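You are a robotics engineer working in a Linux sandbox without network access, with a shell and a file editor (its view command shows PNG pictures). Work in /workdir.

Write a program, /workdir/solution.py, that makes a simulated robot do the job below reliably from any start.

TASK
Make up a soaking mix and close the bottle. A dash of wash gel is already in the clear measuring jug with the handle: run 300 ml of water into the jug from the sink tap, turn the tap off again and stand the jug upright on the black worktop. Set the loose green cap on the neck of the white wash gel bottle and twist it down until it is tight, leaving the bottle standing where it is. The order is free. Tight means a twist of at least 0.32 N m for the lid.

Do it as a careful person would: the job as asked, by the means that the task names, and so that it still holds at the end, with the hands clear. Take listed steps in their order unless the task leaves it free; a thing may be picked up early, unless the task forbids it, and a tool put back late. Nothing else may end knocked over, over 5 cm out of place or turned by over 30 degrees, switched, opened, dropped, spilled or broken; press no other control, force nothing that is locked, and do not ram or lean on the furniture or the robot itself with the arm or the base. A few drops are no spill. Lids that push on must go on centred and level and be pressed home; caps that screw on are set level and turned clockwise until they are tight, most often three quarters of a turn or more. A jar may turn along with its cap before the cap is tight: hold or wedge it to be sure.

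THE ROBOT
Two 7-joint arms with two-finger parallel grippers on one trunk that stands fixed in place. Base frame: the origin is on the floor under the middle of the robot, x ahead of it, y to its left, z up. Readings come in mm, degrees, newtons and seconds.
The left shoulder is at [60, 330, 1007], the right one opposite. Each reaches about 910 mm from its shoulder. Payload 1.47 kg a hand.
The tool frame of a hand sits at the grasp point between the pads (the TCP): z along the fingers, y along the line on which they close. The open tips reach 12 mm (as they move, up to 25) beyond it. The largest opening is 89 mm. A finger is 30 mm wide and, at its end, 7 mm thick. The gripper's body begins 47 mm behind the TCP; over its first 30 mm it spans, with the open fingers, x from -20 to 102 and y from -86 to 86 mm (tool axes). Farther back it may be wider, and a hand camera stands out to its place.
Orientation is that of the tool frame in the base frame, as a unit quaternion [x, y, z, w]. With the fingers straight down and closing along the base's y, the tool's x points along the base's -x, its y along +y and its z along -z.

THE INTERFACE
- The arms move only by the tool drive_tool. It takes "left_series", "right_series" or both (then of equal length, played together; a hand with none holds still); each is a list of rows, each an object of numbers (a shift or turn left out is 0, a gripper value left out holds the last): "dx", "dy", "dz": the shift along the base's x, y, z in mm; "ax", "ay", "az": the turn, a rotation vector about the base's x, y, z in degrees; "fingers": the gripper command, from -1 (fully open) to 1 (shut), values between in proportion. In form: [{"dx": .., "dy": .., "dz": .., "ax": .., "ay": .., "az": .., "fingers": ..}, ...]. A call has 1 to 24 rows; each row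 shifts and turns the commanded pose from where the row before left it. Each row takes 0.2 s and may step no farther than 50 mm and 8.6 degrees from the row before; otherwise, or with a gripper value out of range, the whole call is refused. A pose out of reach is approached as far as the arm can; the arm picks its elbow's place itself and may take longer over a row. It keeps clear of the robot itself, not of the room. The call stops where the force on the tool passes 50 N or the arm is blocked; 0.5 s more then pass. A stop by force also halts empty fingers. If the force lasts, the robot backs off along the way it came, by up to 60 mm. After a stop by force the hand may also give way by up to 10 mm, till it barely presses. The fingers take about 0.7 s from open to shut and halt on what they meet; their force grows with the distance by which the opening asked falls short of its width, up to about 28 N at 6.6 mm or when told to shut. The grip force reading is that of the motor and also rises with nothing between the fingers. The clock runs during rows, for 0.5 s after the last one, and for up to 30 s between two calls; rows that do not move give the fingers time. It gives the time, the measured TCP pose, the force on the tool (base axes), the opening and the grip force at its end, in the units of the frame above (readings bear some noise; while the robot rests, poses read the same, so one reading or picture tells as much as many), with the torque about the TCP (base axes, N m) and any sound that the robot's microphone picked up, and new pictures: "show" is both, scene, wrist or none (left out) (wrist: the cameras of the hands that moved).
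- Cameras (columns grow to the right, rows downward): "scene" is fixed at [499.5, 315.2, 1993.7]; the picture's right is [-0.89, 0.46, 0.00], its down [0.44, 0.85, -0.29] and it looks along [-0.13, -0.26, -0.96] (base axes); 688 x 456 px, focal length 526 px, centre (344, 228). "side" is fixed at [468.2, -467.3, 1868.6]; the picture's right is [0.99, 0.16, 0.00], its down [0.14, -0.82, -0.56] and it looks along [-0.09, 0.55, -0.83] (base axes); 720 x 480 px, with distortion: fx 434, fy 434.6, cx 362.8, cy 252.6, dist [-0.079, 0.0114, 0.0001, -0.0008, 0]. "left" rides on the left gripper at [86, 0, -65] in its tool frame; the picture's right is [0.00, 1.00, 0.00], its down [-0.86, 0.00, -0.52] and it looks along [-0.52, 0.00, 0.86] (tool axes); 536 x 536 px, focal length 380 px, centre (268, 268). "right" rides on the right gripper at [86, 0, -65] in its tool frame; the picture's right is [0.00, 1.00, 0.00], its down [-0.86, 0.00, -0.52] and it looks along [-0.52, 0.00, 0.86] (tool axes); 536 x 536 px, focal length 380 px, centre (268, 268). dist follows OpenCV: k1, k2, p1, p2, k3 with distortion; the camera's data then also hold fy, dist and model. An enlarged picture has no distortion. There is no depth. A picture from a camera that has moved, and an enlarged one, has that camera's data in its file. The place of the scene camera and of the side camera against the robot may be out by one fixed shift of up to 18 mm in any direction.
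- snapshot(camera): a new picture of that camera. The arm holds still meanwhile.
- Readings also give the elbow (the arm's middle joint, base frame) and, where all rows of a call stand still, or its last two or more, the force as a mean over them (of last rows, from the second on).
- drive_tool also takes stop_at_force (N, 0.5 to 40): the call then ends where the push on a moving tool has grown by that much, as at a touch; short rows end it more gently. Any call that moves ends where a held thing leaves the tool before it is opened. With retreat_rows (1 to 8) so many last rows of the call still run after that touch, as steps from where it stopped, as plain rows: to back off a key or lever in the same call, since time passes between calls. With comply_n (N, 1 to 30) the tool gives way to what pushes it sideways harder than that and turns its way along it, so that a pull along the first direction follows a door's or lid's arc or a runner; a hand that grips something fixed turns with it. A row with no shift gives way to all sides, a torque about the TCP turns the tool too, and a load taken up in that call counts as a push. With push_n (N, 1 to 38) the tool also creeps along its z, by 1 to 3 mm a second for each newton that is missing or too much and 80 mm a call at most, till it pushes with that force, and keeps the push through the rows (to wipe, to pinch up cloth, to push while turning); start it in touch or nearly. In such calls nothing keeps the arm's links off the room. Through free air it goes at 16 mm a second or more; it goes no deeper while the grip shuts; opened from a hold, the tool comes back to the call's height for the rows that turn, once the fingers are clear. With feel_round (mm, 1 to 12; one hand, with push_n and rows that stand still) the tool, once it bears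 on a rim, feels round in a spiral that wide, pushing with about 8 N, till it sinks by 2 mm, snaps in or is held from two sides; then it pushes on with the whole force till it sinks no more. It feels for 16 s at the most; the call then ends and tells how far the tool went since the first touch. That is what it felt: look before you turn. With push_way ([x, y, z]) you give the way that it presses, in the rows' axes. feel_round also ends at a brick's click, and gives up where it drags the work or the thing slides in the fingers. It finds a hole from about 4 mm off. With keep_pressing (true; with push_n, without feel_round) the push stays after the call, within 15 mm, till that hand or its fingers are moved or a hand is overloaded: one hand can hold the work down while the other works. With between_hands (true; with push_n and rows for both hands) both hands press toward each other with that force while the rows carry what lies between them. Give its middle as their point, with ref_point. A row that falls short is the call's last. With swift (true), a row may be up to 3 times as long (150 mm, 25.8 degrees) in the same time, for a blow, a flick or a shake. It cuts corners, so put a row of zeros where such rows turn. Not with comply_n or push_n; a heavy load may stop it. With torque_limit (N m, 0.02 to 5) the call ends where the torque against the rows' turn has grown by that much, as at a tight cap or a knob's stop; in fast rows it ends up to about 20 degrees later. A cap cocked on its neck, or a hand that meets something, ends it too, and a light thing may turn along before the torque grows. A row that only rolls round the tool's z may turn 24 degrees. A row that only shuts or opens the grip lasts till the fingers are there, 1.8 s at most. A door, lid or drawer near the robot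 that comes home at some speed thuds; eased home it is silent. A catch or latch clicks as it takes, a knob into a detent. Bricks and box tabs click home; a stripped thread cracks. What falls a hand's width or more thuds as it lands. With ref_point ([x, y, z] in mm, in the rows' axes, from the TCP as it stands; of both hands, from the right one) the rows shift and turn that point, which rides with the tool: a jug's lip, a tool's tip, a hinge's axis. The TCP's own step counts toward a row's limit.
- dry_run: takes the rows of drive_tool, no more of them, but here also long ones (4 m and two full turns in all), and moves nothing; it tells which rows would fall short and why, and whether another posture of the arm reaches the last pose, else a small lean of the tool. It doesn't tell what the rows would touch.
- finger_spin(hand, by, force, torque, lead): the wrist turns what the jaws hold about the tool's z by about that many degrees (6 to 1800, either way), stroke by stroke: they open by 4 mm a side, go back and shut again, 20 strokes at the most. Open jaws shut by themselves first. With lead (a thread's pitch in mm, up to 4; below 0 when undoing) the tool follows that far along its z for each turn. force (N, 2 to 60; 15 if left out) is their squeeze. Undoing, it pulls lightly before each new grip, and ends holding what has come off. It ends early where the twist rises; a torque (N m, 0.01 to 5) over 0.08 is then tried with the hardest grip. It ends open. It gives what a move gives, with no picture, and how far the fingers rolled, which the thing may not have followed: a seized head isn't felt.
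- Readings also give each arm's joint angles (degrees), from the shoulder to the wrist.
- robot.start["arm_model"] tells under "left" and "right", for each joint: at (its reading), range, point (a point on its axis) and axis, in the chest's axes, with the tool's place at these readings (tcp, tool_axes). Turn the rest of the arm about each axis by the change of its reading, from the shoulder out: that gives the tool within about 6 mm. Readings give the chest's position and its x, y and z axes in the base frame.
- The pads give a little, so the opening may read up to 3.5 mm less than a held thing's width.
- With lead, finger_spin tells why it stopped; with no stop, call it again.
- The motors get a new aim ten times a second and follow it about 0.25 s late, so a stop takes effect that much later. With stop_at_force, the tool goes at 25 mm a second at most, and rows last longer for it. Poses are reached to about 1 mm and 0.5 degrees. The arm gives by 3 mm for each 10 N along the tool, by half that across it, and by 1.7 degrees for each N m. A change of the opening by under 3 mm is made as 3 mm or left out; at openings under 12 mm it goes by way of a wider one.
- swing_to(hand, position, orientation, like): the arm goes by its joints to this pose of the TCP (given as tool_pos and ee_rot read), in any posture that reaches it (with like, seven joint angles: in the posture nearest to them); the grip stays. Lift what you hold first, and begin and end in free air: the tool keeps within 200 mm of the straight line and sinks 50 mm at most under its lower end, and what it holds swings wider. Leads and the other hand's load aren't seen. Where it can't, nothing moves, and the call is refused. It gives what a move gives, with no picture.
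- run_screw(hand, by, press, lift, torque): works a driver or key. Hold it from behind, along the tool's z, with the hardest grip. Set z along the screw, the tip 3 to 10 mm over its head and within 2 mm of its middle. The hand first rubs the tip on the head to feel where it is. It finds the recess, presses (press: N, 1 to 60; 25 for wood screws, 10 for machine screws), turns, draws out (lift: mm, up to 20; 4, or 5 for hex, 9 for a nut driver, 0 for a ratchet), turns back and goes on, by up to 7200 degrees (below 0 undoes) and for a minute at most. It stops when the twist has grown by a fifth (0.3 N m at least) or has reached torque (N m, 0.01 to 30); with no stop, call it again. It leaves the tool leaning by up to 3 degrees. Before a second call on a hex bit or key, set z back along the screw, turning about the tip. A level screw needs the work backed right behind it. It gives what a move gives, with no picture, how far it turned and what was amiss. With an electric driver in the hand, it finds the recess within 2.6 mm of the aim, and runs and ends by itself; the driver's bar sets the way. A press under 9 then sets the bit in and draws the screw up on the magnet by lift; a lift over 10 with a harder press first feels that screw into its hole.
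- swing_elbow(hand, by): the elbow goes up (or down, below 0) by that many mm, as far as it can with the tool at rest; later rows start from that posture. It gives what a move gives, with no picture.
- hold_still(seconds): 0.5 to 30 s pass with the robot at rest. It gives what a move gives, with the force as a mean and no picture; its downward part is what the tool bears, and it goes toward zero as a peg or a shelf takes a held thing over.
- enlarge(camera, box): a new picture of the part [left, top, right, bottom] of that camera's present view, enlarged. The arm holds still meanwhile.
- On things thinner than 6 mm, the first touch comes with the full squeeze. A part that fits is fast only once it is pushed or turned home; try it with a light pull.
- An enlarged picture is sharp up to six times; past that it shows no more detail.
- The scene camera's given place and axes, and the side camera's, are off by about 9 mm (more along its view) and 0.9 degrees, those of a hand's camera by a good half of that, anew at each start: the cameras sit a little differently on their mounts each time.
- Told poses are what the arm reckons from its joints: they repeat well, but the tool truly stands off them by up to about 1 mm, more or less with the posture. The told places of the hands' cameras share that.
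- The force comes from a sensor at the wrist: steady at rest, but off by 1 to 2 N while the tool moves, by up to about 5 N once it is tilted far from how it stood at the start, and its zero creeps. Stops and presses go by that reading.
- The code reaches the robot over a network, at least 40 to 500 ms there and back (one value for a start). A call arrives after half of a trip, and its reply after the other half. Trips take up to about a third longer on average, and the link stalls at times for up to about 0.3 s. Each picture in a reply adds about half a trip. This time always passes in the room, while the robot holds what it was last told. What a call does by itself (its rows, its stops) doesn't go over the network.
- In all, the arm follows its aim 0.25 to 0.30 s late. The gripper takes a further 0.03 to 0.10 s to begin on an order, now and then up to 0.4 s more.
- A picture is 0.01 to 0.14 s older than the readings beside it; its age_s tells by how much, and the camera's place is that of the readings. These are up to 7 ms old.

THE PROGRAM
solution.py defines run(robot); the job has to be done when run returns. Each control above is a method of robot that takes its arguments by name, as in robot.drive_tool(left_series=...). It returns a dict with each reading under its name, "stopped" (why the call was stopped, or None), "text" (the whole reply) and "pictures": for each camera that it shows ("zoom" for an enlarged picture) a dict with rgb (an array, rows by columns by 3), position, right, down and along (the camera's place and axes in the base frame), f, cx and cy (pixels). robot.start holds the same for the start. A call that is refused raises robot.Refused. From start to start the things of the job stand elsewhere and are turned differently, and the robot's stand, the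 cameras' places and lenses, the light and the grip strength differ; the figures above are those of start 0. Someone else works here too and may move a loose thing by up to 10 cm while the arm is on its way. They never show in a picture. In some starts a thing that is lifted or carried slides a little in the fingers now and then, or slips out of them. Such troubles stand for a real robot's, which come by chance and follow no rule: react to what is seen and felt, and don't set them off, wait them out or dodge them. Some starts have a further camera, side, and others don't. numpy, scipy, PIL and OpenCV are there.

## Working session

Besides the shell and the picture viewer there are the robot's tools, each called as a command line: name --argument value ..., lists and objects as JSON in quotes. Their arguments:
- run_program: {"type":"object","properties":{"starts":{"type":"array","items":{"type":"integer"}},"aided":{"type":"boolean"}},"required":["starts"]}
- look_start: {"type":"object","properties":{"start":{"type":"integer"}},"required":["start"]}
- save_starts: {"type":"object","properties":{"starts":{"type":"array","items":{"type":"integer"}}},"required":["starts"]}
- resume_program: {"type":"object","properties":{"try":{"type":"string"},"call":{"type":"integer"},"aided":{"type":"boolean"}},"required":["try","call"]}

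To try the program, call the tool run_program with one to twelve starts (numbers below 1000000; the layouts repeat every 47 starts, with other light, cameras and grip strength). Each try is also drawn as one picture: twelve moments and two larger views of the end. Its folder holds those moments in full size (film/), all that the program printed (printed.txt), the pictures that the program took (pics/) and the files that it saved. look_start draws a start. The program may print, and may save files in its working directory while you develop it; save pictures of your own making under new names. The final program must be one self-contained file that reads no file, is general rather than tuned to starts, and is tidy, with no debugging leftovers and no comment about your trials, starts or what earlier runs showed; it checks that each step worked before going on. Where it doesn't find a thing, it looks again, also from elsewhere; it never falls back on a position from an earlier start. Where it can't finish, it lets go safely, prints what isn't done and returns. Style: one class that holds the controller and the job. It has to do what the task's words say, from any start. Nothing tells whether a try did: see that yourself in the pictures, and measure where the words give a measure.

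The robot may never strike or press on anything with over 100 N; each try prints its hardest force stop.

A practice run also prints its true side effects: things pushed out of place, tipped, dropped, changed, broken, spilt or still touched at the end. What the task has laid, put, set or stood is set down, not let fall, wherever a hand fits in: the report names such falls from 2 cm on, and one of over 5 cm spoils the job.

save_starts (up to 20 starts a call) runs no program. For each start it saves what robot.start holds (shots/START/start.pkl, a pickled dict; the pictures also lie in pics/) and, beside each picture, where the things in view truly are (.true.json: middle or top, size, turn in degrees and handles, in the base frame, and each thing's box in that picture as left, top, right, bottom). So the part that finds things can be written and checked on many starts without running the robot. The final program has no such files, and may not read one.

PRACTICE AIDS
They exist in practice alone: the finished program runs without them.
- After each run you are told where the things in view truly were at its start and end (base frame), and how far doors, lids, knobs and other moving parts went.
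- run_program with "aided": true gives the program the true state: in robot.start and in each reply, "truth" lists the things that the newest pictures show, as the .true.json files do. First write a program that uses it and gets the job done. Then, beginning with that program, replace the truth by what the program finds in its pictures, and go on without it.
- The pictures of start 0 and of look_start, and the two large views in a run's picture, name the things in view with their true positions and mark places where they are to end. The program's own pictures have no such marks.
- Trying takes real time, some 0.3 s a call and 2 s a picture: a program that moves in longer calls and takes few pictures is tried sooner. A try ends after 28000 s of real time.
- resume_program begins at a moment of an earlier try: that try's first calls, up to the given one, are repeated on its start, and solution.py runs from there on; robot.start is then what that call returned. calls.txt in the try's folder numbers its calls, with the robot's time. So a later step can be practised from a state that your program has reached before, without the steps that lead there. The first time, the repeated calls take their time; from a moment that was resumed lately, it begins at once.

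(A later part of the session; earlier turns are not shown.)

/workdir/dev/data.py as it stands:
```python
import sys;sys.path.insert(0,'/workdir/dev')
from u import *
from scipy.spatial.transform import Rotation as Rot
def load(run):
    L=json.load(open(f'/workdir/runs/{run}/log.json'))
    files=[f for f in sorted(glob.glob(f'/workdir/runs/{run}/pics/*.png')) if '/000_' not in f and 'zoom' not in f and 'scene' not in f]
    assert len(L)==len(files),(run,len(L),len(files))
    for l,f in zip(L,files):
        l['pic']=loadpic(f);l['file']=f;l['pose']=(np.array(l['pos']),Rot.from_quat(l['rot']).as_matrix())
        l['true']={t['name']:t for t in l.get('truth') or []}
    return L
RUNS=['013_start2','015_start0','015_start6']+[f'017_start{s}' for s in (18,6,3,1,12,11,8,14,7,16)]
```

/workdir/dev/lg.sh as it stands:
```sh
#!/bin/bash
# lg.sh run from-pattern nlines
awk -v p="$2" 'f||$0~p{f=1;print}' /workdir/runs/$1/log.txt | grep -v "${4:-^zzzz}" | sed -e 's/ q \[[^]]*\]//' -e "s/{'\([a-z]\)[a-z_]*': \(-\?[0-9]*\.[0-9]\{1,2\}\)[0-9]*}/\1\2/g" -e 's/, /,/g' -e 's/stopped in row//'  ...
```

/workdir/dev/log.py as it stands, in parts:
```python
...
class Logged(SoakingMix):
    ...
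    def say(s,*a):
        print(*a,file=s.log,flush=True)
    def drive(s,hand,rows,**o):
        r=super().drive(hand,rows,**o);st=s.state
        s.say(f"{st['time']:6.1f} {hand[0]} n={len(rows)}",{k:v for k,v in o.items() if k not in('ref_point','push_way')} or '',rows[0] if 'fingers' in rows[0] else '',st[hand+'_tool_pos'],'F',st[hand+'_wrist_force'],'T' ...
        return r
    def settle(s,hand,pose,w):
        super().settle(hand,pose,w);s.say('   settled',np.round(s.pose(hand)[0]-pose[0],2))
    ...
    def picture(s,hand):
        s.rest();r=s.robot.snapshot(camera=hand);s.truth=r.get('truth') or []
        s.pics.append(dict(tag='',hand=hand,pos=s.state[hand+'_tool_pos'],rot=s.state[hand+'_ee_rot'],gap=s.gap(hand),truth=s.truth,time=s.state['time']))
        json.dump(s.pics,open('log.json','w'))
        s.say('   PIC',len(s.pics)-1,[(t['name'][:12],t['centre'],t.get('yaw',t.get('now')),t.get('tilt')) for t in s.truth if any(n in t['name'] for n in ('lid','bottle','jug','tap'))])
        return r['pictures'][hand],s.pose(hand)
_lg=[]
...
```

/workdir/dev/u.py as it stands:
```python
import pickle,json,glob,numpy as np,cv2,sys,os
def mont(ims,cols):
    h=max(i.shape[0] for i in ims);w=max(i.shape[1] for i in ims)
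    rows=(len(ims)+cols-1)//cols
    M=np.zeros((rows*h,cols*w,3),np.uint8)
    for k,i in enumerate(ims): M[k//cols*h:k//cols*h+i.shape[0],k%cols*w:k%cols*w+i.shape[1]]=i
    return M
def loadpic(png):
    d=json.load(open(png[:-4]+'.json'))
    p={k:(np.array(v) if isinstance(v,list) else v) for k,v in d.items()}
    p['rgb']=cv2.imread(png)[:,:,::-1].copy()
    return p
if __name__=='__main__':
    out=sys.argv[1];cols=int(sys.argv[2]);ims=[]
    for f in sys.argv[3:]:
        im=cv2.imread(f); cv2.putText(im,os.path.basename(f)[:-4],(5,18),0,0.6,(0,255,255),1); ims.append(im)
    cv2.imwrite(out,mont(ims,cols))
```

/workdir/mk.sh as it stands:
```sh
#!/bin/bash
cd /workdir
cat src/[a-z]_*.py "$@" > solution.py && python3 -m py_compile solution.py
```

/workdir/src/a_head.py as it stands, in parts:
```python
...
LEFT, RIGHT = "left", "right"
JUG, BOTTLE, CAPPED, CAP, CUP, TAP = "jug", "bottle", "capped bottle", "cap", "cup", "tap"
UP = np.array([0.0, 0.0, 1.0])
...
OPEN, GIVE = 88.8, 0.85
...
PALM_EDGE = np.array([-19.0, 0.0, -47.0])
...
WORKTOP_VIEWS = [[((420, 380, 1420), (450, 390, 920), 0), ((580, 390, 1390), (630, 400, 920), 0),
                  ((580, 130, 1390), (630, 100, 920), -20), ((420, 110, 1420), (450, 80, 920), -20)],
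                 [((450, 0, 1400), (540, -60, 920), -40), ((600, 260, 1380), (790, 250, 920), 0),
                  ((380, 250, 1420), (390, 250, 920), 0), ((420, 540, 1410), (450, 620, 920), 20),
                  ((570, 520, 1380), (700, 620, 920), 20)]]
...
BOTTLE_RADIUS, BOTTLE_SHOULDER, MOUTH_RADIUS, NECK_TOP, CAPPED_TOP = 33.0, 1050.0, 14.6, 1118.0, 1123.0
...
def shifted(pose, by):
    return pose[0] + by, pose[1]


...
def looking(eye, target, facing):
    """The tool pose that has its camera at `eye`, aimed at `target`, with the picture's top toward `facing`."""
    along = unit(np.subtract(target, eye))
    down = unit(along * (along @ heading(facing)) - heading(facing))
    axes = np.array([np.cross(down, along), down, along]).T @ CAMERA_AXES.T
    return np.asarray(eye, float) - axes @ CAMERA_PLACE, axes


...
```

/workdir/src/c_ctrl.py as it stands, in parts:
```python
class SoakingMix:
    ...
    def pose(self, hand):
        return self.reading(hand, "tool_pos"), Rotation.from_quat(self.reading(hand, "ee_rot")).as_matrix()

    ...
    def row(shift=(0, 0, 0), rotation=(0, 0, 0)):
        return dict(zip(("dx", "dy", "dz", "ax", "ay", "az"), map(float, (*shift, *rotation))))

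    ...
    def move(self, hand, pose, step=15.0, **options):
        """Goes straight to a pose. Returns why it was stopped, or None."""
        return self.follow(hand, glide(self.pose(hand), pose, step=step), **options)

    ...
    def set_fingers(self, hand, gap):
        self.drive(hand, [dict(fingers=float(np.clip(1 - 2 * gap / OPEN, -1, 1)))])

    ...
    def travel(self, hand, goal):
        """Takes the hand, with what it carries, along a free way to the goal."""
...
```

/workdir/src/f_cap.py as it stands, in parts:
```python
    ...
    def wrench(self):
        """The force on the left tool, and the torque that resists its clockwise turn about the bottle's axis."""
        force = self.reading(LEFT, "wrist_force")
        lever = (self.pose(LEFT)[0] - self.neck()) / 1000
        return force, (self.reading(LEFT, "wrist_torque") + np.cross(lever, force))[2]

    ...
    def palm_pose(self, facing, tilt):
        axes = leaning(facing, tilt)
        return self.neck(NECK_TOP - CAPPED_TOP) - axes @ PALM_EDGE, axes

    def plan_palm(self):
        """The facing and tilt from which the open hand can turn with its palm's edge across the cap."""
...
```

```bash
cd /workdir && dev/lg.sh 022_start3 '>> set_cap_on' 400 'settled\|PIC\|align' | grep -v "n=1 \[" | head -150
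```

```text
>> set_cap_on
 locate bottle [624.9 462.3 0. ] 0.94
>> cap_in_hand
<< cap_in_hand [-5.90307034 -0.07127178 29.48504903] cpu 0.0 water 298.7
 213.2 l n=9 s4.0 [624.7,461.0,1152.4] F [0.0,0.5,0.1] T [-0.08,0.0,-0.01] g 37.3 27.4 
 216.6 l n=15 s2.5 [623.9,460.5,1147.9] F [-0.1,0.0,0.4] T [0.0,0.0,0.0] g 37.3 27.1 STOP 6 the force on the tool changed by as much as was asked; the commanded pose now 
 218.6 l n=5 [624.0,460.4,1169.5] F [0.2,0.2,-0.2] T [-0.02,0.02,0.0] g 37.3 27.3 
 220.3 l n=4 [601.9,416.3,1179.2] F [0.4,0.4,-0.1] T [-0.05,0.06,0.01] g 37.3 27.3 
 locate bottle [625. 462.1 0. ] 0.96
>> cap_in_hand
<< cap_in_hand [-6.10521358 -0.03503335 29.31455299] cpu 0.0 water 298.7
 226.6 l n=9 s4.0 [624.2,460.5,1152.3] F [0.1,0.3,-0.1] T [-0.04,0.01,-0.01] g 37.3 27.1 
 228.9 l n=15 s2.5 [624.6,460.5,1147.8] F [0.1,0.1,0.6] T [-0.03,0.03,0.0] g 37.3 27.0 STOP 7 the force on the tool changed by as much as was asked; the commanded pose no
 231.0 l n=5 [623.8,460.9,1169.8] F [0.4,0.0,-0.3] T [0.01,0.04,0.01] g 37.3 27.4 
 232.8 l n=4 [601.6,415.5,1180.0] F [0.1,-0.1,-0.1] T [0.02,0.02,0.0] g 37.3 27.6 
 locate bottle [625. 462. 0.] 0.94
>> cap_in_hand
<< cap_in_hand [-6.02770121e+00 -1.65315160e-02 2.92564377e+01] cpu 0.0 water 298.7
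 239.2 l n=9 s4.0 [625.3,461.3,1151.7] F [0.2,0.1,-0.2] T [-0.01,0.02,0.0] g 37.3 27.0 
 247.5 l n=15 s2.5 [625.5,460.9,1147.6] F [0.1,0.9,0.4] T [-0.05,0.03,0.0] g 37.3 27.0 STOP 7 the force on the tool changed by as much as was asked; the commanded pose no
 249.5 l n=5 [625.2,460.4,1169.6] F [-0.3,0.1,-0.1] T [-0.01,-0.05,0.0] g 37.3 27.3 
 251.3 l n=4 [601.5,416.2,1179.9] F [0.4,0.4,-0.1] T [-0.07,0.05,0.0] g 37.3 27.0 
 locate bottle [624.9 462. 0. ] 0.94
>> cap_in_hand
<< cap_in_hand [-5.78428783 -0.03401984 29.08126081] cpu 0.0 water 298.7
 257.6 l n=9 s4.0 [623.6,461.7,1151.3] F [0.3,0.4,0.2] T [-0.07,0.05,0.0] g 37.3 27.2 
 265.9 l n=15 s2.5 [623.5,461.3,1147.5] F [0.2,0.4,0.6] T [-0.05,0.04,0.01] g 37.3 27.7 STOP 7 the force on the tool changed by as much as was asked; the commanded pose n
 267.9 l n=5 [623.1,461.0,1169.5] F [0.2,0.2,0.0] T [-0.02,0.02,-0.01] g 37.3 27.0 
 269.6 l n=4 [601.8,416.5,1179.3] F [0.3,0.7,0.1] T [-0.09,0.04,0.02] g 37.3 27.5 
 locate bottle [624.8 462.1 0. ] 0.96
>> cap_in_hand
<< cap_in_hand [-5.72476388e+00 5.19858739e-04 2.90180010e+01] cpu 0.0 water 298.7
 275.9 l n=9 s4.0 [623.7,459.6,1151.9] F [0.2,0.3,0.1] T [-0.03,0.0,0.0] g 37.3 27.2 
 278.1 l n=15 s2.5 [623.1,459.5,1147.8] F [0.3,0.5,0.6] T [-0.05,0.04,0.01] g 37.3 27.0 STOP 6 the force on the tool changed by as much as was asked; the commanded pose n
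 280.1 l n=5 [623.6,459.6,1168.8] F [0.4,0.2,-0.3] T [-0.02,0.05,0.01] g 37.3 27.0 
 281.9 l n=4 [602.0,415.8,1180.4] F [0.2,0.3,-0.3] T [-0.03,0.02,0.0] g 37.3 27.1 
 locate bottle [625. 462.3 0. ] 0.91
>> cap_in_hand
<< cap_in_hand [-6.21847297e+00 -2.02628979e-02 2.89671037e+01] cpu 0.0 water 298.7
 288.2 l n=9 s4.0 [625.2,462.5,1151.0] F [0.5,0.3,0.1] T [-0.05,0.07,0.0] g 37.3 26.7 
 292.1 l n=15 s2.5 [625.6,462.8,1146.0] F [0.3,0.0,-0.2] T [-0.03,0.07,0.02] g 37.3 26.9 STOP 8 the force on the tool changed by as much as was asked; the commanded pose 
 294.0 l n=5 [625.5,462.7,1169.5] F [0.7,0.3,-0.2] T [-0.03,0.09,0.01] g 37.3 26.8 
 295.8 l n=4 [602.2,416.5,1179.8] F [0.5,0.3,0.0] T [-0.04,0.06,0.01] g 37.3 27.2 
 locate bottle [624.9 462.1 0. ] 0.94
>> cap_in_hand
<< cap_in_hand [-5.0136249 -0.08757003 27.93935978] cpu 0.0 water 298.7
 302.0 l n=9 s4.0 [621.8,460.3,1150.7] F [0.5,0.4,0.2] T [-0.06,0.06,0.0] g 37.3 26.9 
 305.4 l n=15 s2.5 [621.7,460.5,1147.3] F [0.6,0.5,0.3] T [-0.05,0.05,0.0] g 37.3 26.6 STOP 6 the force on the tool changed by as much as was asked; the commanded pose no
 307.4 l n=5 [621.4,459.8,1167.8] F [0.2,0.3,-0.3] T [-0.02,0.02,-0.02] g 37.3 27.0 
 309.2 l n=4 [602.2,415.6,1179.5] F [0.3,0.4,-0.1] T [-0.05,0.04,0.0] g 37.3 26.8 
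 locate bottle [625.2 462.1 0. ] 0.94
>> cap_in_hand
<< cap_in_hand [-5.76868548 -0.0863406 28.57936745] cpu 0.0 water 298.7
 315.4 l n=9 s4.0 [625.4,458.6,1151.6] F [0.4,0.5,0.1] T [-0.07,0.05,0.0] g 37.3 27.4 
 321.4 l n=15 s2.5 [625.7,458.7,1147.3] F [0.4,0.4,0.4] T [-0.06,0.05,0.0] g 37.3 27.2 STOP 6 the force on the tool changed by as much as was asked; the commanded pose no
 323.4 l n=5 [625.2,458.8,1168.4] F [0.6,0.5,-0.1] T [-0.08,0.07,0.01] g 37.3 26.8 
 325.2 l n=4 [601.7,416.4,1180.5] F [0.5,0.5,-0.1] T [-0.05,0.05,0.0] g 37.3 26.8 
>> set_down
>> plan_stand
<< plan_stand (array([439.65187213,504.87497647, 30.86440058]),(array([438.60525773,503.95855882,94 cpu 0.0 water 298.7
 329.1 l n=14 [438.4,504.4,979.1] F [0.4,0.7,0.1] T [-0.1,0.05,-0.02] g 37.3 26.8 
 334.3 l n=25 s3.0 [438.5,503.8,949.5] F [0.2,0.6,0.6] T [-0.06,0.06,-0.02] g 37.3 27.0 STOP 22 the force on the tool changed by as much as was asked; the commanded pose 
 335.7 l n=1 f-0.33 [438.7,503.9,949.5] F [0.3,0.5,0.2] T [-0.07,0.05,-0.02] g 59.1 0.0 
 337.8 l n=5 [439.0,504.3,1014.8] F [0.5,0.6,-0.3] T [-0.06,0.05,-0.02] g 59.1 0.0 
<< set_down None cpu 0.1 water 298.7
!! set_cap_on RuntimeError('the cap does not go over the neck')
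!! close_bottle RuntimeError('the cap does not go over the neck')
>> close_bottle
>> survey
 340.8 l n=10 [385.7,381.5,1317.3] F [0.7,0.3,-0.4] T [-0.04,0.04,-0.05] g 59.1 0.0 
 345.1 l n=5 [550.8,392.2,1285.7] F [0.7,0.4,0.0] T [-0.06,0.06,-0.04] g 59.1 0.0 
 349.8 l n=8 [553.1,136.5,1285.9] F [0.5,0.6,0.0] T [-0.09,0.06,-0.08] g 59.1 0.2 
 354.0 l n=5 [388.3,118.1,1316.1] F [0.9,0.5,-0.2] T [-0.06,0.08,-0.07] g 59.1 0.0 
 locate jug [648.9 184.4 0. ] 0.84
 locate cap [439.7 505.1 0. ] 0.93
 locate bottle [623.9 462.3 0. ] 0.99
 locate jug [648.9 184.9 0. ] 0.61
 locate cup [814.6 253.1 0. ] 0.82
 locate cap [438.3 505.2 0. ] 0.66
 locate bottle [624.8 462.2 0. ] 0.93
 locate capped bottle [624. 460.6 0. ] 0.36
 locate jug [649. 183.9 0. ] 0.91
 locate cup [815.1 252.6 0. ] 0.81
 locate jug [649.5 183.1 0. ] 0.86
 locate bottle [325.6 77.7 0. ] 0.38
<< survey {'tap': [739.4,-175.2,-0.0],'jug': [649.0,183.9,90.0],'cup': [814.6,253.1,0.0],'bottle': [623.9,462.3,0.0],'cap': [439.7,505.1,0.0]} cpu 0.6 water 298.7
>> take_cap
>> plan_cap
<< plan_cap ((24.765609187919928),15) cpu 0.7 water 298.7
 358.4 l n=1 f-0.30 [388.5,117.9,1317.1] F [0.5,0.6,-0.1] T [-0.08,0.05,-0.07] g 59.1 0.0 
 362.4 l n=15 [423.9,497.7,1007.9] F [0.3,0.3,-0.1] T [-0.07,0.06,0.0] g 59.1 0.1 
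 locate cap [439.5 504.3 0. ] 0.80
 368.1 l n=13 s6.0 [439.0,504.1,949.8] F [0.5,0.6,-0.1] T [-0.07,0.06,-0.02] g 59.1 0.1 
 370.2 l n=1 f1.0 [438.9,503.9,949.5] F [0.4,0.5,0.0] T [-0.07,0.06,-0.01] g 37.3 27.3 
 372.0 l n=4 [424.2,497.4,1007.8] F [0.4,0.4,-0.2] T [-0.06,0.03,-0.02] g 37.3 27.9 
<< take_cap None cpu 0.8 water 298.7
 376.4 l n=13 [601.3,416.6,1179.2] F [0.5,0.6,-0.1] T [-0.09,0.06,0.0] g 37.3 27.7 
 locate bottle [624.8 462.3 0. ] 0.93
>> hold_bottle
<< hold_bottle False cpu 0.1 water 298.7
>> set_cap_on
 locate bottle [624.8 462.4 0. ] 0.93
>> cap_in_hand
<< cap_in_hand [-6.1308405 -0.10661955 29.26156304] cpu 0.0 water 298.7
 385.6 l n=9 s4.0 [624.6,459.8,1152.6] F [0.6,0.5,0.2] T [-0.08,0.09,0.01] g 37.3 27.7 
 392.2 l n=15 s2.5 [623.9,460.8,1137.8] F [0.9,0.4,0.3] T [-0.03,0.08,0.02] g 37.3 28.3 STOP 15 the force on the tool changed by as much as was asked; the commanded pose 
<< set_cap_on None cpu 0.1 water 298.7
>> run_cap_down
 393.6 l n=1 f-0.17 [623.9,460.8,1137.8] F [0.6,0.5,0.0] T [-0.05,0.08,0.02] g 52.0 0.1 
 396.6 l n=1 f1.0 [623.9,460.8,1137.9] F [0.6,0.3,-0.1] T [-0.04,0.05,0.0] g 37.3 28.0 
 398.0 l n=2 [623.6,460.8,1137.8] F [1.3,0.5,16.5] T [-0.08,0.45,0.0] g 37.3 28.1 
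 406.0 l n=23 t0.09 [623.5,462.5,1136.1] F [-1.5,-1.3,13.6] T [-0.31,0.21,-0.02] g 37.3 28.0 
 408.7 l n=1 f-0.17 [624.1,463.8,1137.6] F [0.8,0.7,-0.2] T [-0.11,0.09,-0.04] g 52.0 0.0 
 412.3 l n=13 [623.7,461.7,1138.2] F [0.5,0.2,-0.1] T [-0.02,0.06,0.0] g 52.0 0.0 
 416.5 l n=1 f1.0 [623.7,461.1,1137.1] F [0.2,0.5,0.1] T [-0.03,0.12,0.03] g 37.3 27.4 
 417.9 l n=2 [622.8,461.5,1136.8] F [-2.6,1.0,16.2] T [-0.09,0.37,0.0] g 37.3 27.8 
 427.1 l n=23 t0.09 [625.1,465.8,1135.5] F [-0.1,1.9,12.6] T [-0.19,0.13,-0.02] g 37.3 27.5 
 431.4 l n=1 f-0.17 [625.5,464.7,1136.8] F [0.6,0.5,0.0] T [-0.07,0.07,-0.04] g 52.0 0.1 
 435.1 l n=13 [622.1,462.0,1136.9] F [0.5,0.5,0.0] T [-0.07,0.07,0.0] g 52.0 0.0 
 437.7 l n=1 f1.0 [624.0,461.1,1136.9] F [0.5,0.6,-0.3] T [-0.06,0.07,0.02] g 37.3 27.5 
 439.1 l n=2 [622.9,461.6,1136.8] F [-2.2,0.3,14.0] T [-0.09,0.32,0.06] g 37.3 27.5 
 445.1 l n=23 t0.09 [625.7,462.4,1136.3] F [1.6,-0.5,13.5] T [-0.46,0.04,0.05] g 37.3 28.5 
 449.2 l n=1 f-0.17 [625.3,463.8,1136.7] F [0.6,0.6,-0.1] T [-0.09,0.07,-0.04] g 52.4 0.0 
 453.0 l n=13 [623.4,462.9,1137.7] F [1.0,0.3,0.1] T [-0.07,0.07,0.01] g 52.4 0.4 
 458.0 l n=1 f1.0 [624.5,460.6,1138.0] F [1.0,0.5,-0.1] T [-0.09,0.11,0.01] g 37.5 27.6 
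 459.5 l n=2 [624.2,460.8,1138.0] F [0.7,0.3,16.2] T [0.04,0.35,-0.01] g 37.5 28.1 
 460.8 l n=23 t0.09 [624.6,460.2,1137.8] F [0.9,0.3,0.4] T [0.0,0.13,0.0] g 37.5 27.5 STOP 2 the torque grew by the amount asked; the commanded pose is now the measured o
 462.2 l n=2 [624.4,460.8,1137.7] F [0.3,-0.2,16.0] T [0.11,0.41,-0.03] g 37.5 27.8 
 463.6 l n=22 t0.09 [624.7,459.7,1137.6] F [1.1,0.0,0.6] T [-0.01,0.09,-0.01] g 37.5 27.9 STOP 3 the torque grew by the amount asked; the commanded pose is now the measur
<< run_cap_down None cpu 0.2 water 298.7
>> tighten_pressed
 465.4 l n=1 f-0.17 [624.7,460.6,1137.6] F [0.5,0.5,-0.1] T [-0.07,0.06,0.0] g 52.4 0.0 
 467.3 l n=4 [624.7,460.3,1181.6] F [0.6,0.6,-0.1] T [-0.08,0.07,-0.01] g 52.4 0.2 
 468.9 l n=1 f-1.0 [624.7,460.2,1181.7] F [0.5,0.7,-0.1] T [-0.09,0.06,-0.01] g 88.3 0.1 
>> plan_palm
<< plan_palm (33.192159644394266,12) cpu 0.0 water 298.7
 470.8 l n=4 [648.5,478.3,1161.1] F [0.7,0.7,-0.2] T [-0.1,0.09,-0.01] g 88.3 0.0 
 locate capped bottle [632.6 462.2 0. ] 0.81
 477.2 l n=16 s6.0 [656.8,478.3,1085.7] F [0.4,0.4,-0.2] T [-0.06,0.06,0.0] g 88.3 0.0 
 twist 0.004 [-0.08,0.07,0.0] [0.5,0.5,-0.1] [0.53,0.54,-0.1]
 480.2 l n=3 [657.5,478.4,1078.9] F [1.1,0.8,2.9] T [-0.1,0.21,-0.01] g 88.3 0.1 
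 481.8 l n=3 [657.4,478.3,1078.6] F [2.6,1.3,14.0] T [-0.27,0.53,0.0] g 88.3 0.0 
 483.4 l n=3 [657.8,478.3,1078.4] F [2.3,1.5,25.5] T [-0.39,0.85,0.0] g 88.3 0.0 
 485.0 l n=3 [658.0,478.6,1078.3] F [-1.6,0.4,36.2] T [-0.41,1.02,-0.01] g 88.3 0.0 
 486.6 l n=3 [658.1,478.6,1078.3] F [-1.4,-0.8,44.1] T [-0.4,1.23,0.03] g 88.3 0.2 
 488.1 l n=3 [659.6,476.1,1078.3] F [-1.7,0.3,45.1] T [-0.44,1.26,0.18] g 88.3 0.0 
 489.7 l n=3 [660.9,473.2,1078.2] F [1.6,0.5,45.0] T [-0.45,1.35,0.32] g 88.3 0.0 
 491.3 l n=3 [661.7,470.5,1077.9] F [-2.1,0.0,45.2] T [-0.4,1.22,0.25] g 88.3 0.0 
 493.4 l n=3 [662.3,468.9,1078.7] F [0.8,0.3,2.9] T [-0.08,0.23,0.03] g 88.3 0.0 STOP 3 the arm was blocked (hand on something outside); the commanded pose is now the mea
<< tighten_pressed 0.3124585783247126 cpu 0.1 water 298.7
```

```bash
cd /workdir && python3 - <<'EOF'
import sys;sys.path.insert(0,'dev')
from data import *
L=load('022_start3')
for i,l in enumerate(L):
    t=l['true']
    if 14<=i<=36:
        lid=t.get('lid');b=t.get('wash gel bottle')
        p,a=l['pose']
        print(i,l['time'],l['file'][-14:],l['gap'],lid and (lid['centre'],lid.get('yaw'),lid.get('tilt'),np.round((np.array(lid['centre'])-p)@a,1)),b and (b['centre'],b.get('tilt')))
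print(L[18]['true']['lid'])
EOF
dev/lg.sh 022_start3 '>> set_cap_on' 75 'PIC\|locate\|cap_in'
```

```text
14 177.6 s/121_left.png 29.7 ([520.0, 400.0, 928.0], -90.0, 0, array([-310.8, -244.1,  203. ])) ([625.0, 461.0, 1019.0], 0)
15 182.5 s/125_left.png 29.7 None ([625.0, 461.0, 1019.0], 0)
16 191.8 s/130_left.png 57.5 ([520.0, 400.0, 928.0], -90.0, 0, array([-4. ,  0.9, 81.7])) ([625.0, 461.0, 1019.0], 0)
17 206.0 s/137_left.png 37.3 ([601.0, 414.0, 1158.0], -21.0, 0, array([-6. ,  0.4, 20.5])) ([625.0, 461.0, 1019.0], 0)
18 208.3 s/139_left.png 37.3 ([601.0, 414.0, 1158.0], -21.0, 0, array([-6.1,  0.4, 20.5])) ([625.0, 461.0, 1019.0], 0)
19 221.8 s/147_left.png 37.3 ([602.0, 416.0, 1158.0], -17.0, 1, array([-6.1,  0.4, 20.6])) ([625.0, 461.0, 1019.0], 0)
20 234.3 s/154_left.png 37.3 ([602.0, 415.0, 1158.0], -17.0, 1, array([-6.2,  0.7, 21.1])) ([625.0, 461.0, 1019.0], 0)
21 252.7 s/166_left.png 37.3 ([602.0, 416.0, 1159.0], -15.0, 1, array([-5.4,  0.4, 20.2])) ([625.0, 461.0, 1019.0], 0)
22 271.1 s/178_left.png 37.3 ([602.0, 416.0, 1158.0], -15.0, 1, array([-5.8,  0.4, 20.8])) ([625.0, 461.0, 1019.0], 0)
23 283.4 s/185_left.png 37.3 ([602.0, 416.0, 1159.0], -15.0, 2, array([-5.7,  0.1, 20.3])) ([625.0, 461.0, 1019.0], 0)
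24 297.2 s/193_left.png 37.3 ([602.0, 416.0, 1159.0], -15.0, 2, array([-5.8,  0.4, 19.8])) ([625.0, 461.0, 1019.0], 0)
25 310.7 s/201_left.png 37.3 ([603.0, 415.0, 1159.0], -15.0, 2, array([-5.8,  1. , 20. ])) ([625.0, 461.0, 1019.0], 0)
26 342.2 s/217_left.png 59.1 ([440.0, 503.0, 928.0], -53.0, 0, array([-176.4, -114.7,  353.1])) ([625.0, 461.0, 1019.0], 0)
27 346.5 s/220_left.png 59.1 ([440.0, 503.0, 928.0], -53.0, 0, array([-305.5, -102.5,  220.7])) ([625.0, 461.0, 1019.0], 0)
28 351.3 s/223_left.png 59.1 None ([625.0, 461.0, 1019.0], 0)
29 355.4 s/226_left.png 59.1 None ([625.0, 461.0, 1019.0], 0)
30 363.8 s/231_left.png 59.1 ([440.0, 503.0, 928.0], -53.0, 0, array([-4.4,  1. , 81.9])) ([625.0, 461.0, 1019.0], 0)
31 377.9 s/237_left.png 37.3 ([601.0, 417.0, 1158.0], -15.0, 0, array([-5.9,  0.7, 20.3])) ([625.0, 461.0, 1019.0], 0)
32 380.1 s/239_left.png 37.3 ([601.0, 417.0, 1158.0], -15.0, 0, array([-5.8,  0.7, 20.2])) ([625.0, 461.0, 1019.0], 0)
33 472.3 s/284_left.png 88.3 ([631.0, 459.0, 1114.0], 38.0, 0, array([-34.2,   6.6,  41.2])) ([631.0, 459.0, 1019.0], 0)
34 498.2 s/300_left.png 88.3 ([630.0, 460.0, 1114.0], 16.0, 0, array([-33.7,   4.2,  31.7])) ([630.0, 460.0, 1019.0], 0)
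35 504.1 s/304_left.png 88.3 ([630.0, 460.0, 1114.0], 16.0, 0, array([ 82.7, -75. , 306.8])) ([630.0, 460.0, 1019.0], 0)
36 509.1 s/307_left.png 88.3 ([630.0, 460.0, 1114.0], 16.0, 0, array([-40.4, -64.7, 187.5])) ([630.0, 460.0, 1019.0], 0)
{'name': 'lid', 'centre': [601.0, 414.0, 1158.0], 'size': [38.0, 38.0, 16.0], 'yaw': -21.0, 'tilt': 0, 'foot_top_z': [1150.0, 1166.0]}
>> set_cap_on
 align [ 0.5 0.3 -0.3] 0.72
 213.2 l n=9 s4.0 [624.7,461.0,1152.4] F [0.0,0.5,0.1] T [-0.08,0.0,-0.01] g 37.3 27.4 
 214.3 l n=1 [624.4,460.5,1152.0] F [0.5,0.1,0.2] T [-0.03,0.08,0.01] g 37.3 27.4 
 settled [ 0.26 -0.09 -0.01]
 216.6 l n=15 s2.5 [623.9,460.5,1147.9] F [-0.1,0.0,0.4] T [0.0,0.0,0.0] g 37.3 27.1 STOP 6 the force on the tool changed by as much as was asked; the commanded pose now 
 218.6 l n=5 [624.0,460.4,1169.5] F [0.2,0.2,-0.2] T [-0.02,0.02,0.0] g 37.3 27.3 
 220.3 l n=4 [601.9,416.3,1179.2] F [0.4,0.4,-0.1] T [-0.05,0.06,0.01] g 37.3 27.3 
 align [ 0.5 0.1 -0.3] 0.72
 226.6 l n=9 s4.0 [624.2,460.5,1152.3] F [0.1,0.3,-0.1] T [-0.04,0.01,-0.01] g 37.3 27.1 
 settled [-0.09 -0.1 0.4 ]
 228.9 l n=15 s2.5 [624.6,460.5,1147.8] F [0.1,0.1,0.6] T [-0.03,0.03,0.0] g 37.3 27.0 STOP 7 the force on the tool changed by as much as was asked; the commanded pose no
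 231.0 l n=5 [623.8,460.9,1169.8] F [0.4,0.0,-0.3] T [0.01,0.04,0.01] g 37.3 27.4 
 232.8 l n=4 [601.6,415.5,1180.0] F [0.1,-0.1,-0.1] T [0.02,0.02,0.0] g 37.3 27.6 
 align [ 0.5 0.1 -0.3] 0.72
 239.2 l n=9 s4.0 [625.3,461.3,1151.7] F [0.2,0.1,-0.2] T [-0.01,0.02,0.0] g 37.3 27.0 
 240.3 l n=1 [626.0,460.2,1151.7] F [0.2,0.5,0.1] T [-0.07,0.03,0.0] g 37.3 27.6 
 241.5 l n=1 [624.7,460.0,1151.7] F [0.1,0.3,0.0] T [-0.05,0.03,0.0] g 37.3 26.5 
 242.7 l n=1 [624.7,460.2,1151.7] F [0.1,0.4,0.1] T [-0.06,0.02,-0.01] g 37.3 27.0 
 243.9 l n=1 [625.9,460.7,1151.7] F [0.3,0.4,-0.1] T [-0.06,0.05,0.0] g 37.3 27.0 
 245.1 l n=1 [625.8,460.6,1151.8] F [0.4,0.3,-0.1] T [-0.04,0.05,0.0] g 37.3 27.1 
 settled [ 0.54 0.07 -0.02]
 247.5 l n=15 s2.5 [625.5,460.9,1147.6] F [0.1,0.9,0.4] T [-0.05,0.03,0.0] g 37.3 27.0 STOP 7 the force on the tool changed by as much as was asked; the commanded pose no
 249.5 l n=5 [625.2,460.4,1169.6] F [-0.3,0.1,-0.1] T [-0.01,-0.05,0.0] g 37.3 27.3 
 251.3 l n=4 [601.5,416.2,1179.9] F [0.4,0.4,-0.1] T [-0.07,0.05,0.0] g 37.3 27.0 
 align [ 0.6 0.3 -0.3] 0.70
 257.6 l n=9 s4.0 [623.6,461.7,1151.3] F [0.3,0.4,0.2] T [-0.07,0.05,0.0] g 37.3 27.2 
 258.8 l n=1 [623.7,461.7,1151.4] F [0.2,0.4,0.2] T [-0.07,0.04,-0.01] g 37.3 27.1 
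 260.0 l n=1 [623.7,461.7,1151.4] F [0.1,0.5,0.2] T [-0.07,0.03,-0.01] g 37.3 26.8 
 261.1 l n=1 [623.4,460.3,1151.2] F [0.3,0.4,0.1] T [-0.08,0.05,0.0] g 37.3 27.1 
 262.3 l n=1 [623.6,461.8,1151.4] F [0.1,0.2,0.0] T [-0.03,0.0,0.0] g 37.3 26.8 
 263.5 l n=1 [623.6,461.7,1151.3] F [0.3,0.3,0.0] T [-0.04,0.02,0.01] g 37.3 27.5 
 settled [ 0.04 0.44 -0.29]
 265.9 l n=15 s2.5 [623.5,461.3,1147.5] F [0.2,0.4,0.6] T [-0.05,0.04,0.01] g 37.3 27.7 STOP 7 the force on the tool changed by as much as was asked; the commanded pose n
 267.9 l n=5 [623.1,461.0,1169.5] F [0.2,0.2,0.0] T [-0.02,0.02,-0.01] g 37.3 27.0 
 269.6 l n=4 [601.8,416.5,1179.3] F [0.3,0.7,0.1] T [-0.09,0.04,0.02] g 37.3 27.5 
 align [ 0.6 0.3 -0.3] 0.70
 275.9 l n=9 s4.0 [623.7,459.6,1151.9] F [0.2,0.3,0.1] T [-0.03,0.0,0.0] g 37.3 27.2 
 settled [0.22 0.07 0.38]
 278.1 l n=15 s2.5 [623.1,459.5,1147.8] F [0.3,0.5,0.6] T [-0.05,0.04,0.01] g 37.3 27.0 STOP 6 the force on the tool changed by as much as was asked; the commanded pose n
 280.1 l n=5 [623.6,459.6,1168.8] F [0.4,0.2,-0.3] T [-0.02,0.05,0.01] g 37.3 27.0 
 281.9 l n=4 [602.0,415.8,1180.4] F [0.2,0.3,-0.3] T [-0.03,0.02,0.0] g 37.3 27.1 
 align [ 0.4 -0.1 -0.1] 0.73
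 288.2 l n=9 s4.0 [625.2,462.5,1151.0] F [0.5,0.3,0.1] T [-0.05,0.07,0.0] g 37.3 26.7 
 289.4 l n=1 [625.2,462.6,1151.2] F [0.3,0.3,0.0] T [-0.04,0.04,0.0] g 37.3 26.7 
 settled [-0.18 -0.09 -0.39]
 292.1 l n=15 s2.5 [625.6,462.8,1146.0] F [0.3,0.0,-0.2] T [-0.03,0.07,0.02] g 37.3 26.9 STOP 8 the force on the tool changed by as much as was asked; the commanded pose 
 294.0 l n=5 [625.5,462.7,1169.5] F [0.7,0.3,-0.2] T [-0.03,0.09,0.01] g 37.3 26.8 
 295.8 l n=4 [602.2,416.5,1179.8] F [0.5,0.3,0.0] T [-0.04,0.06,0.01] g 37.3 27.2 
 align [ 0.7 0.7 -0.4] 0.70
 302.0 l n=9 s4.0 [621.8,460.3,1150.7] F [0.5,0.4,0.2] T [-0.06,0.06,0.0] g 37.3 26.9 
 303.2 l n=1 [621.9,460.3,1150.7] F [0.5,0.6,0.1] T [-0.09,0.07,0.0] g 37.3 27.2 
 settled [-0.05 0.26 0.41]
 305.4 l n=15 s2.5 [621.7,460.5,1147.3] F [0.6,0.5,0.3] T [-0.05,0.05,0.0] g 37.3 26.6 STOP 6 the force on the tool changed by as much as was asked; the commanded pose no
 307.4 l n=5 [621.4,459.8,1167.8] F [0.2,0.3,-0.3] T [-0.02,0.02,-0.02] g 37.3 27.0 
 309.2 l n=4 [602.2,415.6,1179.5] F [0.3,0.4,-0.1] T [-0.05,0.04,0.0] g 37.3 26.8 
 align [ 0.5 0.2 -0.2] 0.72
 315.4 l n=9 s4.0 [625.4,458.6,1151.6] F [0.4,0.5,0.1] T [-0.07,0.05,0.0] g 37.3 27.4 
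 316.8 l n=1 [625.4,458.6,1151.7] F [0.4,0.3,-0.2] T [-0.03,0.04,0.01] g 37.3 27.1 
 318.0 l n=1 [625.3,458.5,1150.4] F [0.5,0.4,0.0] T [-0.06,0.06,0.01] g 37.3 26.8 
 319.2 l n=1 [625.3,458.8,1151.5] F [0.7,0.4,-0.2] T [-0.05,0.09,0.01] g 37.3 27.1 
 settled [-0.14 0.02 0.4 ]
 321.4 l n=15 s2.5 [625.7,458.7,1147.3] F [0.4,0.4,0.4] T [-0.06,0.05,0.0] g 37.3 27.2 STOP 6 the force on the tool changed by as much as was asked; the commanded pose no
 323.4 l n=5 [625.2,458.8,1168.4] F [0.6,0.5,-0.1] T [-0.08,0.07,0.01] g 37.3 26.8 
 325.2 l n=4 [601.7,416.4,1180.5] F [0.5,0.5,-0.1] T [-0.05,0.05,0.0] g 37.3 26.8 
>> set_down
>> plan_stand
<< plan_stand (array([439.65187213,504.87497647, 30.86440058]),(array([438.60525773,503.95855882,94 cpu 0.0 water 298.7
 329.1 l n=14 [438.4,504.4,979.1] F [0.4,0.7,0.1] T [-0.1,0.05,-0.02] g 37.3 26.8 
 334.3 l n=25 s3.0 [438.5,503.8,949.5] F [0.2,0.6,0.6] T [-0.06,0.06,-0.02] g 37.3 27.0 STOP 22 the force on the tool changed by as much as was asked; the commanded pose 
 335.7 l n=1 f-0.33 [438.7,503.9,949.5] F [0.3,0.5,0.2] T [-0.07,0.05,-0.02] g 59.1 0.0 
 337.8 l n=5 [439.0,504.3,1014.8] F [0.5,0.6,-0.3] T [-0.06,0.05,-0.02] g 59.1 0.0 
<< set_down None cpu 0.1 water 298.7
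!! set_cap_on RuntimeError('the cap does not go over the neck')
!! close_bottle RuntimeError('the cap does not go over the neck')
```

```bash
cd /workdir && dev/lg.sh 022_start3 '^ 493.4' 400 'settled\|PIC\|align\|locate' | grep -A22 ">> tighten_pressed" | grep "n=3\|tighten"; echo; dev/lg.sh 022_start6 '>> set_down' 400 'settled\|align' | grep -v "n=1 \[" | head -24;  grep -n -B8 -A3 "cap has moved" runs/022_start6/log.txt | cut -c1-250 | grep -v plan_stand| head -40; grep -A12 -m1 ">> cap_in_hand" runs/022_start6/log.txt | cut -c1-200 | head -3
```

```text
>> tighten_pressed
 563.0 l n=3 [656.1,478.1,1078.4] F [1.4,0.7,2.5] T [-0.13,0.19,-0.02] g 88.8 0.0 
 564.6 l n=3 [656.4,478.1,1078.1] F [-0.4,0.8,14.2] T [-0.27,0.41,-0.04] g 88.8 0.1 
 566.2 l n=3 [656.5,478.1,1077.9] F [2.6,1.0,24.1] T [-0.39,0.78,-0.01] g 88.8 0.2 
 567.8 l n=3 [656.7,478.4,1077.9] F [0.9,0.8,34.8] T [-0.45,1.03,-0.01] g 88.8 0.1 
 569.3 l n=3 [657.0,478.4,1077.9] F [-1.5,0.3,44.6] T [-0.48,1.22,-0.02] g 88.8 0.1 
 571.4 l n=3 [658.9,477.2,1078.9] F [0.3,0.6,2.6] T [-0.09,0.17,-0.01] g 88.8 0.1 STOP 3 the arm was blocked (hand on something outside); the commanded pose is now the me
<< tighten_pressed 0.0 cpu 0.1 water 298.7
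>> tighten_pressed
 639.1 l n=3 [656.2,478.5,1078.5] F [1.7,0.7,3.0] T [-0.13,0.28,0.0] g 88.8 0.1 
 640.7 l n=3 [656.5,478.5,1078.2] F [-0.3,0.8,14.0] T [-0.24,0.47,-0.03] g 88.8 0.1 
 642.3 l n=3 [656.7,478.5,1078.1] F [1.0,1.9,25.5] T [-0.42,0.84,-0.05] g 88.8 0.0 
 643.9 l n=3 [656.9,478.5,1078.1] F [0.2,1.3,35.7] T [-0.49,1.09,-0.03] g 88.8 0.0 
 645.5 l n=3 [657.1,478.5,1078.1] F [-1.1,1.4,44.9] T [-0.55,1.3,-0.05] g 88.8 0.1 
 647.0 l n=3 [658.5,476.9,1078.0] F [-2.4,2.2,45.9] T [-0.55,1.25,0.22] g 88.8 0.0 
 648.6 l n=3 [658.4,476.8,1077.9] F [1.2,2.9,45.6] T [-0.58,1.4,0.11] g 88.8 0.0 
 650.3 l n=3 [659.4,474.2,1077.9] F [2.3,2.0,45.9] T [-0.47,1.47,0.32] g 88.8 0.0 
 651.9 l n=3 [660.7,471.5,1077.8] F [-0.1,1.3,44.8] T [-0.41,1.32,0.29] g 88.8 0.1 
 653.5 l n=3 [661.5,468.2,1078.1] F [2.1,1.9,46.4] T [-0.39,1.49,0.37] g 88.8 0.0 
<< tighten_pressed 0.4234094238365789 cpu 0.1 water 298.7

>> set_down
>> plan_stand
<< plan_stand (array([451.08208357,543.93953889,389.08649569]),(array([ 474.45924704, 500.49113776, cpu 0.0 water 309.9
 113.7 l n=19 [475.0,500.8,1070.4] F [-1.2,0.3,-3.4] T [-0.3,-0.14,-0.11] g 7.6 23.6 
 117.2 l n=26 s3.0 [475.0,500.7,1053.4] F [-1.1,0.5,-1.4] T [-0.27,-0.08,-0.12] g 7.2 24.2 STOP 15 the force on the tool changed by as much as was asked; the commanded po
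 118.2 l n=1 f0.32 [475.0,500.7,1053.5] F [-1.4,0.7,0.9] T [-0.13,-0.08,-0.13] g 30.1 0.1 
 119.9 l n=5 [474.5,500.7,1118.6] F [-1.2,0.8,0.6] T [-0.12,-0.09,-0.14] g 30.1 0.0 
<< set_down None cpu 0.1 water 309.9
 PIC 11 [('measuring ju',[484.0,559.0,985.0],24.0,0),('wash gel bot',[699.0,413.0,1019.0],37.0,0),('sink tap',[774.0,-233.0,997.0],-0.0,None),('lid',[570.0,400.0,928.0],-
 locate jug [465.2 550.8 0. ] 0.78
!! fill_jug RuntimeError('the jug is no longer where it was seen')
>> fill_jug
>> survey
 123.3 l n=8 [385.3,382.2,1317.3] F [-0.6,0.8,0.6] T [-0.09,-0.03,-0.06] g 30.1 0.1 
 PIC 12 [('measuring ju',[484.0,559.0,985.0],24.0,0),('wash gel bot',[699.0,413.0,1019.0],37.0,0),('sink tap',[774.0,-233.0,997.0],-0.0,None),('lid',[570.0,400.0,928.0],-
 126.1 l n=5 [551.0,393.9,1286.8] F [-1.1,0.9,1.0] T [-0.1,-0.05,-0.08] g 30.1 0.1 
 PIC 13 [('measuring ju',[484.0,559.0,985.0],24.0,0),('wash gel bot',[699.0,413.0,1019.0],37.0,0),('sink tap',[774.0,-233.0,997.0],-0.0,None),('lid',[570.0,400.0,928.0],-
 129.6 l n=8 [552.8,136.4,1286.3] F [-0.7,0.7,0.4] T [-0.07,-0.07,-0.04] g 30.1 0.0 
 PIC 14 [('measuring ju',[484.0,559.0,985.0],24.0,0),('wash gel bot',[699.0,413.0,1019.0],37.0,0),('sink tap',[774.0,-233.0,997.0],-0.0,None),('lid',[570.0,400.0,928.0],-
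 132.3 l n=5 [388.0,117.5,1316.9] F [-0.3,0.4,0.0] T [-0.06,-0.03,-0.03] g 30.1 0.0 
 PIC 15 [('measuring ju',[484.0,559.0,985.0],24.0,0),('wash gel bot',[699.0,413.0,1019.0],37.0,0),('sink tap',[774.0,-233.0,997.0],-0.0,None)]
 locate jug [464.7 550.4 0. ] 0.89
 locate cup [749.8 216.3 0. ] 0.41
 locate cap [570.8 400.1 0. ] 0.98
236->> set_down
239- 230.3 l n=20   [650.8, 583.9, 980.8] F [-0.8, 0.5, 0.3] T [-0.07, -0.09, -0.03] g 36.7 22.2 q [13, 30, -46, 89, 27, 57, -16]  
240- 235.4 l n=26 {'stop_at_force': 3.0}  [650.5, 584.4, 947.7] F [-0.6, 0.5, 1.0] T [-0.07, -0.08, -0.03] g 36.7 22.3 q [12, 31, -45, 92, 28, 52, -17]  STOP stopped in row 23 (left hand): the force on the tool changed by as much as was asked; the co
241- 236.7 l n=1  {'fingers': -0.3355855855855856} [650.5, 584.4, 947.7] F [-0.6, 0.7, 0.5] T [-0.09, -0.08, -0.03] g 59.6 0.1 q [12, 31, -45, 92, 28, 52, -17]  
242- 239.1 l n=5   [650.2, 584.5, 1011.3] F [-0.7, 0.4, 0.4] T [-0.06, -0.09, -0.03] g 59.6 0.1 q [12, 28, -46, 85, 25, 61, -14]  
243-<< set_down None cpu 0.1 water 309.9
244:!! cap_in_hand RuntimeError('the cap has moved in the fingers')
245:!! set_cap_on RuntimeError('the cap has moved in the fingers')
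246:!! close_bottle RuntimeError('the cap has moved in the fingers')
247->> close_bottle
248->> survey
249- 242.4 l n=13   [385.8, 380.6, 1318.3] F [-1.1, 0.7, 0.6] T [-0.08, -0.08, -0.05] g 59.6 0.0 q [28, -44, -16, 105, -20, 84, 9]  
>> cap_in_hand
     align [-3.9 -2.1  0.3] 0.71
<< cap_in_hand [-1.09454368e+01  1.57039961e-02  2.81283526e+01] cpu 0.0 water 309.9
```

```bash
cd /workdir && cat > dev/ex1.py <<'EOF'

def run(robot):
    global CAPPED_TOP
    CAPPED_TOP=NECK_TOP
    s=Logged(robot);_lg.append(s)
    s.set_fingers(LEFT,OPEN)
    s.travel(LEFT,looking(*WORKTOP_VIEWS[0][1]));s.picture(LEFT)
    def true():
        b=[t for t in s.truth if 'bottle' in t['name']][0]
        s.places[BOTTLE]=np.r_[b['centre'][:2],0.]
    true()
    facing,tilt=s.plan_palm()
    s.travel(LEFT,shifted(s.palm_pose(facing,tilt),80*UP))
    def prep():
        s.picture(LEFT);true()
        s.move(LEFT,shifted(s.palm_pose(facing,tilt),5*UP),10.);s.settle(LEFT,shifted(s.palm_pose(facing,tilt),5*UP),1.2)
        return s.wrench()[0]
    def centre(): return (s.pose(LEFT)[1]@PALM_EDGE).tolist()
    def tw(): s.say('      Tz %.3f'%s.wrench()[1])
    for mode in ('swift','push','pre'):
        s.say('MODE',mode)
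        bias=prep()
        try:
          if mode=='swift':
            depth=0;turned=0
            for _ in range(16):
                force=s.wrench()[0]-bias;missing=46-force[2]
                shift=np.r_[force[:2]*0.2,-min(missing*GIVE*.95,14)]
                angle=6. if missing<2.5 and np.hypot(*force[:2])<3 else 0.
                if s.drive(LEFT,[s.row(shift/3,-UP*angle/3)]*3,ref_point=centre(),swift=True): depth=0;break
                depth-=shift[2];turned+=angle;s.say('      depth %.1f'%depth);tw()
                if turned>=18: break
            s.drive(LEFT,[s.row(UP*depth/4)]*4)
          elif mode=='push':
            s.drive(LEFT,[s.row()]*15,push_n=38.,push_way=[0,0,-1])
            s.drive(LEFT,[s.row()]*15,push_n=38.,push_way=[0,0,-1],keep_pressing=True)
            s.drive(LEFT,[s.row((0,0,-1.),-UP*1.5)]*10,ref_point=centre(),push_n=38.,push_way=[0,0,-1]);tw()
          else:
            s.drive(LEFT,[s.row((0,0,-8))]*2)
            s.drive(LEFT,[s.row()]*15,push_n=34.,push_way=[0,0,-1])
            s.drive(LEFT,[s.row((0,0,0),-UP*1.5)]*10,ref_point=centre(),push_n=34.,push_way=[0,0,-1]);tw()
        except robot.Refused as e: s.say('REFUSED',e)
        s.say(s.state['text'][:400])
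        for _ in range(2):
            s.drive(LEFT,[s.row((0,0,10))]*2)
            if s.wrench()[0][2]<3: break
EOF
./mk.sh dev/log.py dev/ex1.py
```

```text
(no output)
```

run_program --starts '[18,3,53]' --aided true

```text
start 18: the program ran to its end; ended at 53 s after 31 calls; force stops 0; side effects: none; picture: runs/023_start18/film.png
truly, at the start (base frame, mm): measuring jug middle [723.0, 50.0, 985.0], turned 37.0 degrees; wash gel bottle middle [717.0, 407.0, 1019.0], turned 159.0 degrees; lid middle [570.0, 350.0, 928.0], turned -90.0 degrees; tumble dryer power key middle [354.0, 173.0, 808.0], slid to -0.0 (shut 0.0, open 3.0)
truly, at the end (base frame, mm): measuring jug middle [723.0, 50.0, 985.0], turned 37.0 degrees; wash gel bottle middle [712.0, 408.0, 1019.0], turned 131.0 degrees; lid middle [570.0, 350.0, 928.0], turned -90.0 degrees; dosing cup middle [851.0, 200.0, 955.0], turned -90.0 degrees
truly, parts that move: tumble dryer power key slides from 0 (shut) to 3 (open) mm: -0 at the start, -0 to -0 on the way, -0 at the end

start 3: the program ran to its end; ended at 66 s after 34 calls; force stops 0; side effects: none; picture: runs/023_start3/film.png
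truly, at the start (base frame, mm): measuring jug middle [508.0, 117.0, 985.0], turned 59.0 degrees; black worktop top [580.0, 700.0, 920.0], turned -90.0 degrees; wash gel bottle middle [625.0, 461.0, 1019.0], turned 72.0 degrees; lid middle [520.0, 400.0, 928.0], turned -90.0 degrees
truly, at the end (base frame, mm): measuring jug middle [508.0, 117.0, 985.0], turned 59.0 degrees; black worktop top [580.0, 700.0, 920.0], turned -90.0 degrees; wash gel bottle middle [626.0, 468.0, 1019.0], turned 24.0 degrees; lid middle [520.0, 400.0, 928.0], turned -90.0 degrees; dosing cup middle [816.0, 250.0, 955.0], turned -90.0 degrees

start 53: the program ran to its end; ended at 51 s after 31 calls; force stops 0; side effects: none; picture: runs/023_start53/film.png
truly, at the start (base frame, mm): measuring jug middle [610.0, 104.0, 985.0], turned -96.0 degrees; black worktop top [630.0, 700.0, 920.0], turned -90.0 degrees; wash gel bottle middle [699.0, 413.0, 1019.0], turned 37.0 degrees; tumble dryer power key middle [354.0, 223.0, 808.0], slid to -0.0 (shut 0.0, open 3.0); lid middle [570.0, 400.0, 928.0], turned -90.0 degrees
truly, at the end (base frame, mm): measuring jug middle [610.0, 104.0, 985.0], turned -96.0 degrees; wash gel bottle middle [697.0, 416.0, 1019.0], turned 8.0 degrees; lid middle [570.0, 400.0, 928.0], turned -90.0 degrees; dosing cup middle [750.0, 216.0, 955.0], turned -90.0 degrees
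truly, parts that move: tumble dryer power key slides from 0 (shut) to 3 (open) mm: -0 at the start, -0 to -0 on the way, -0 at the end
```

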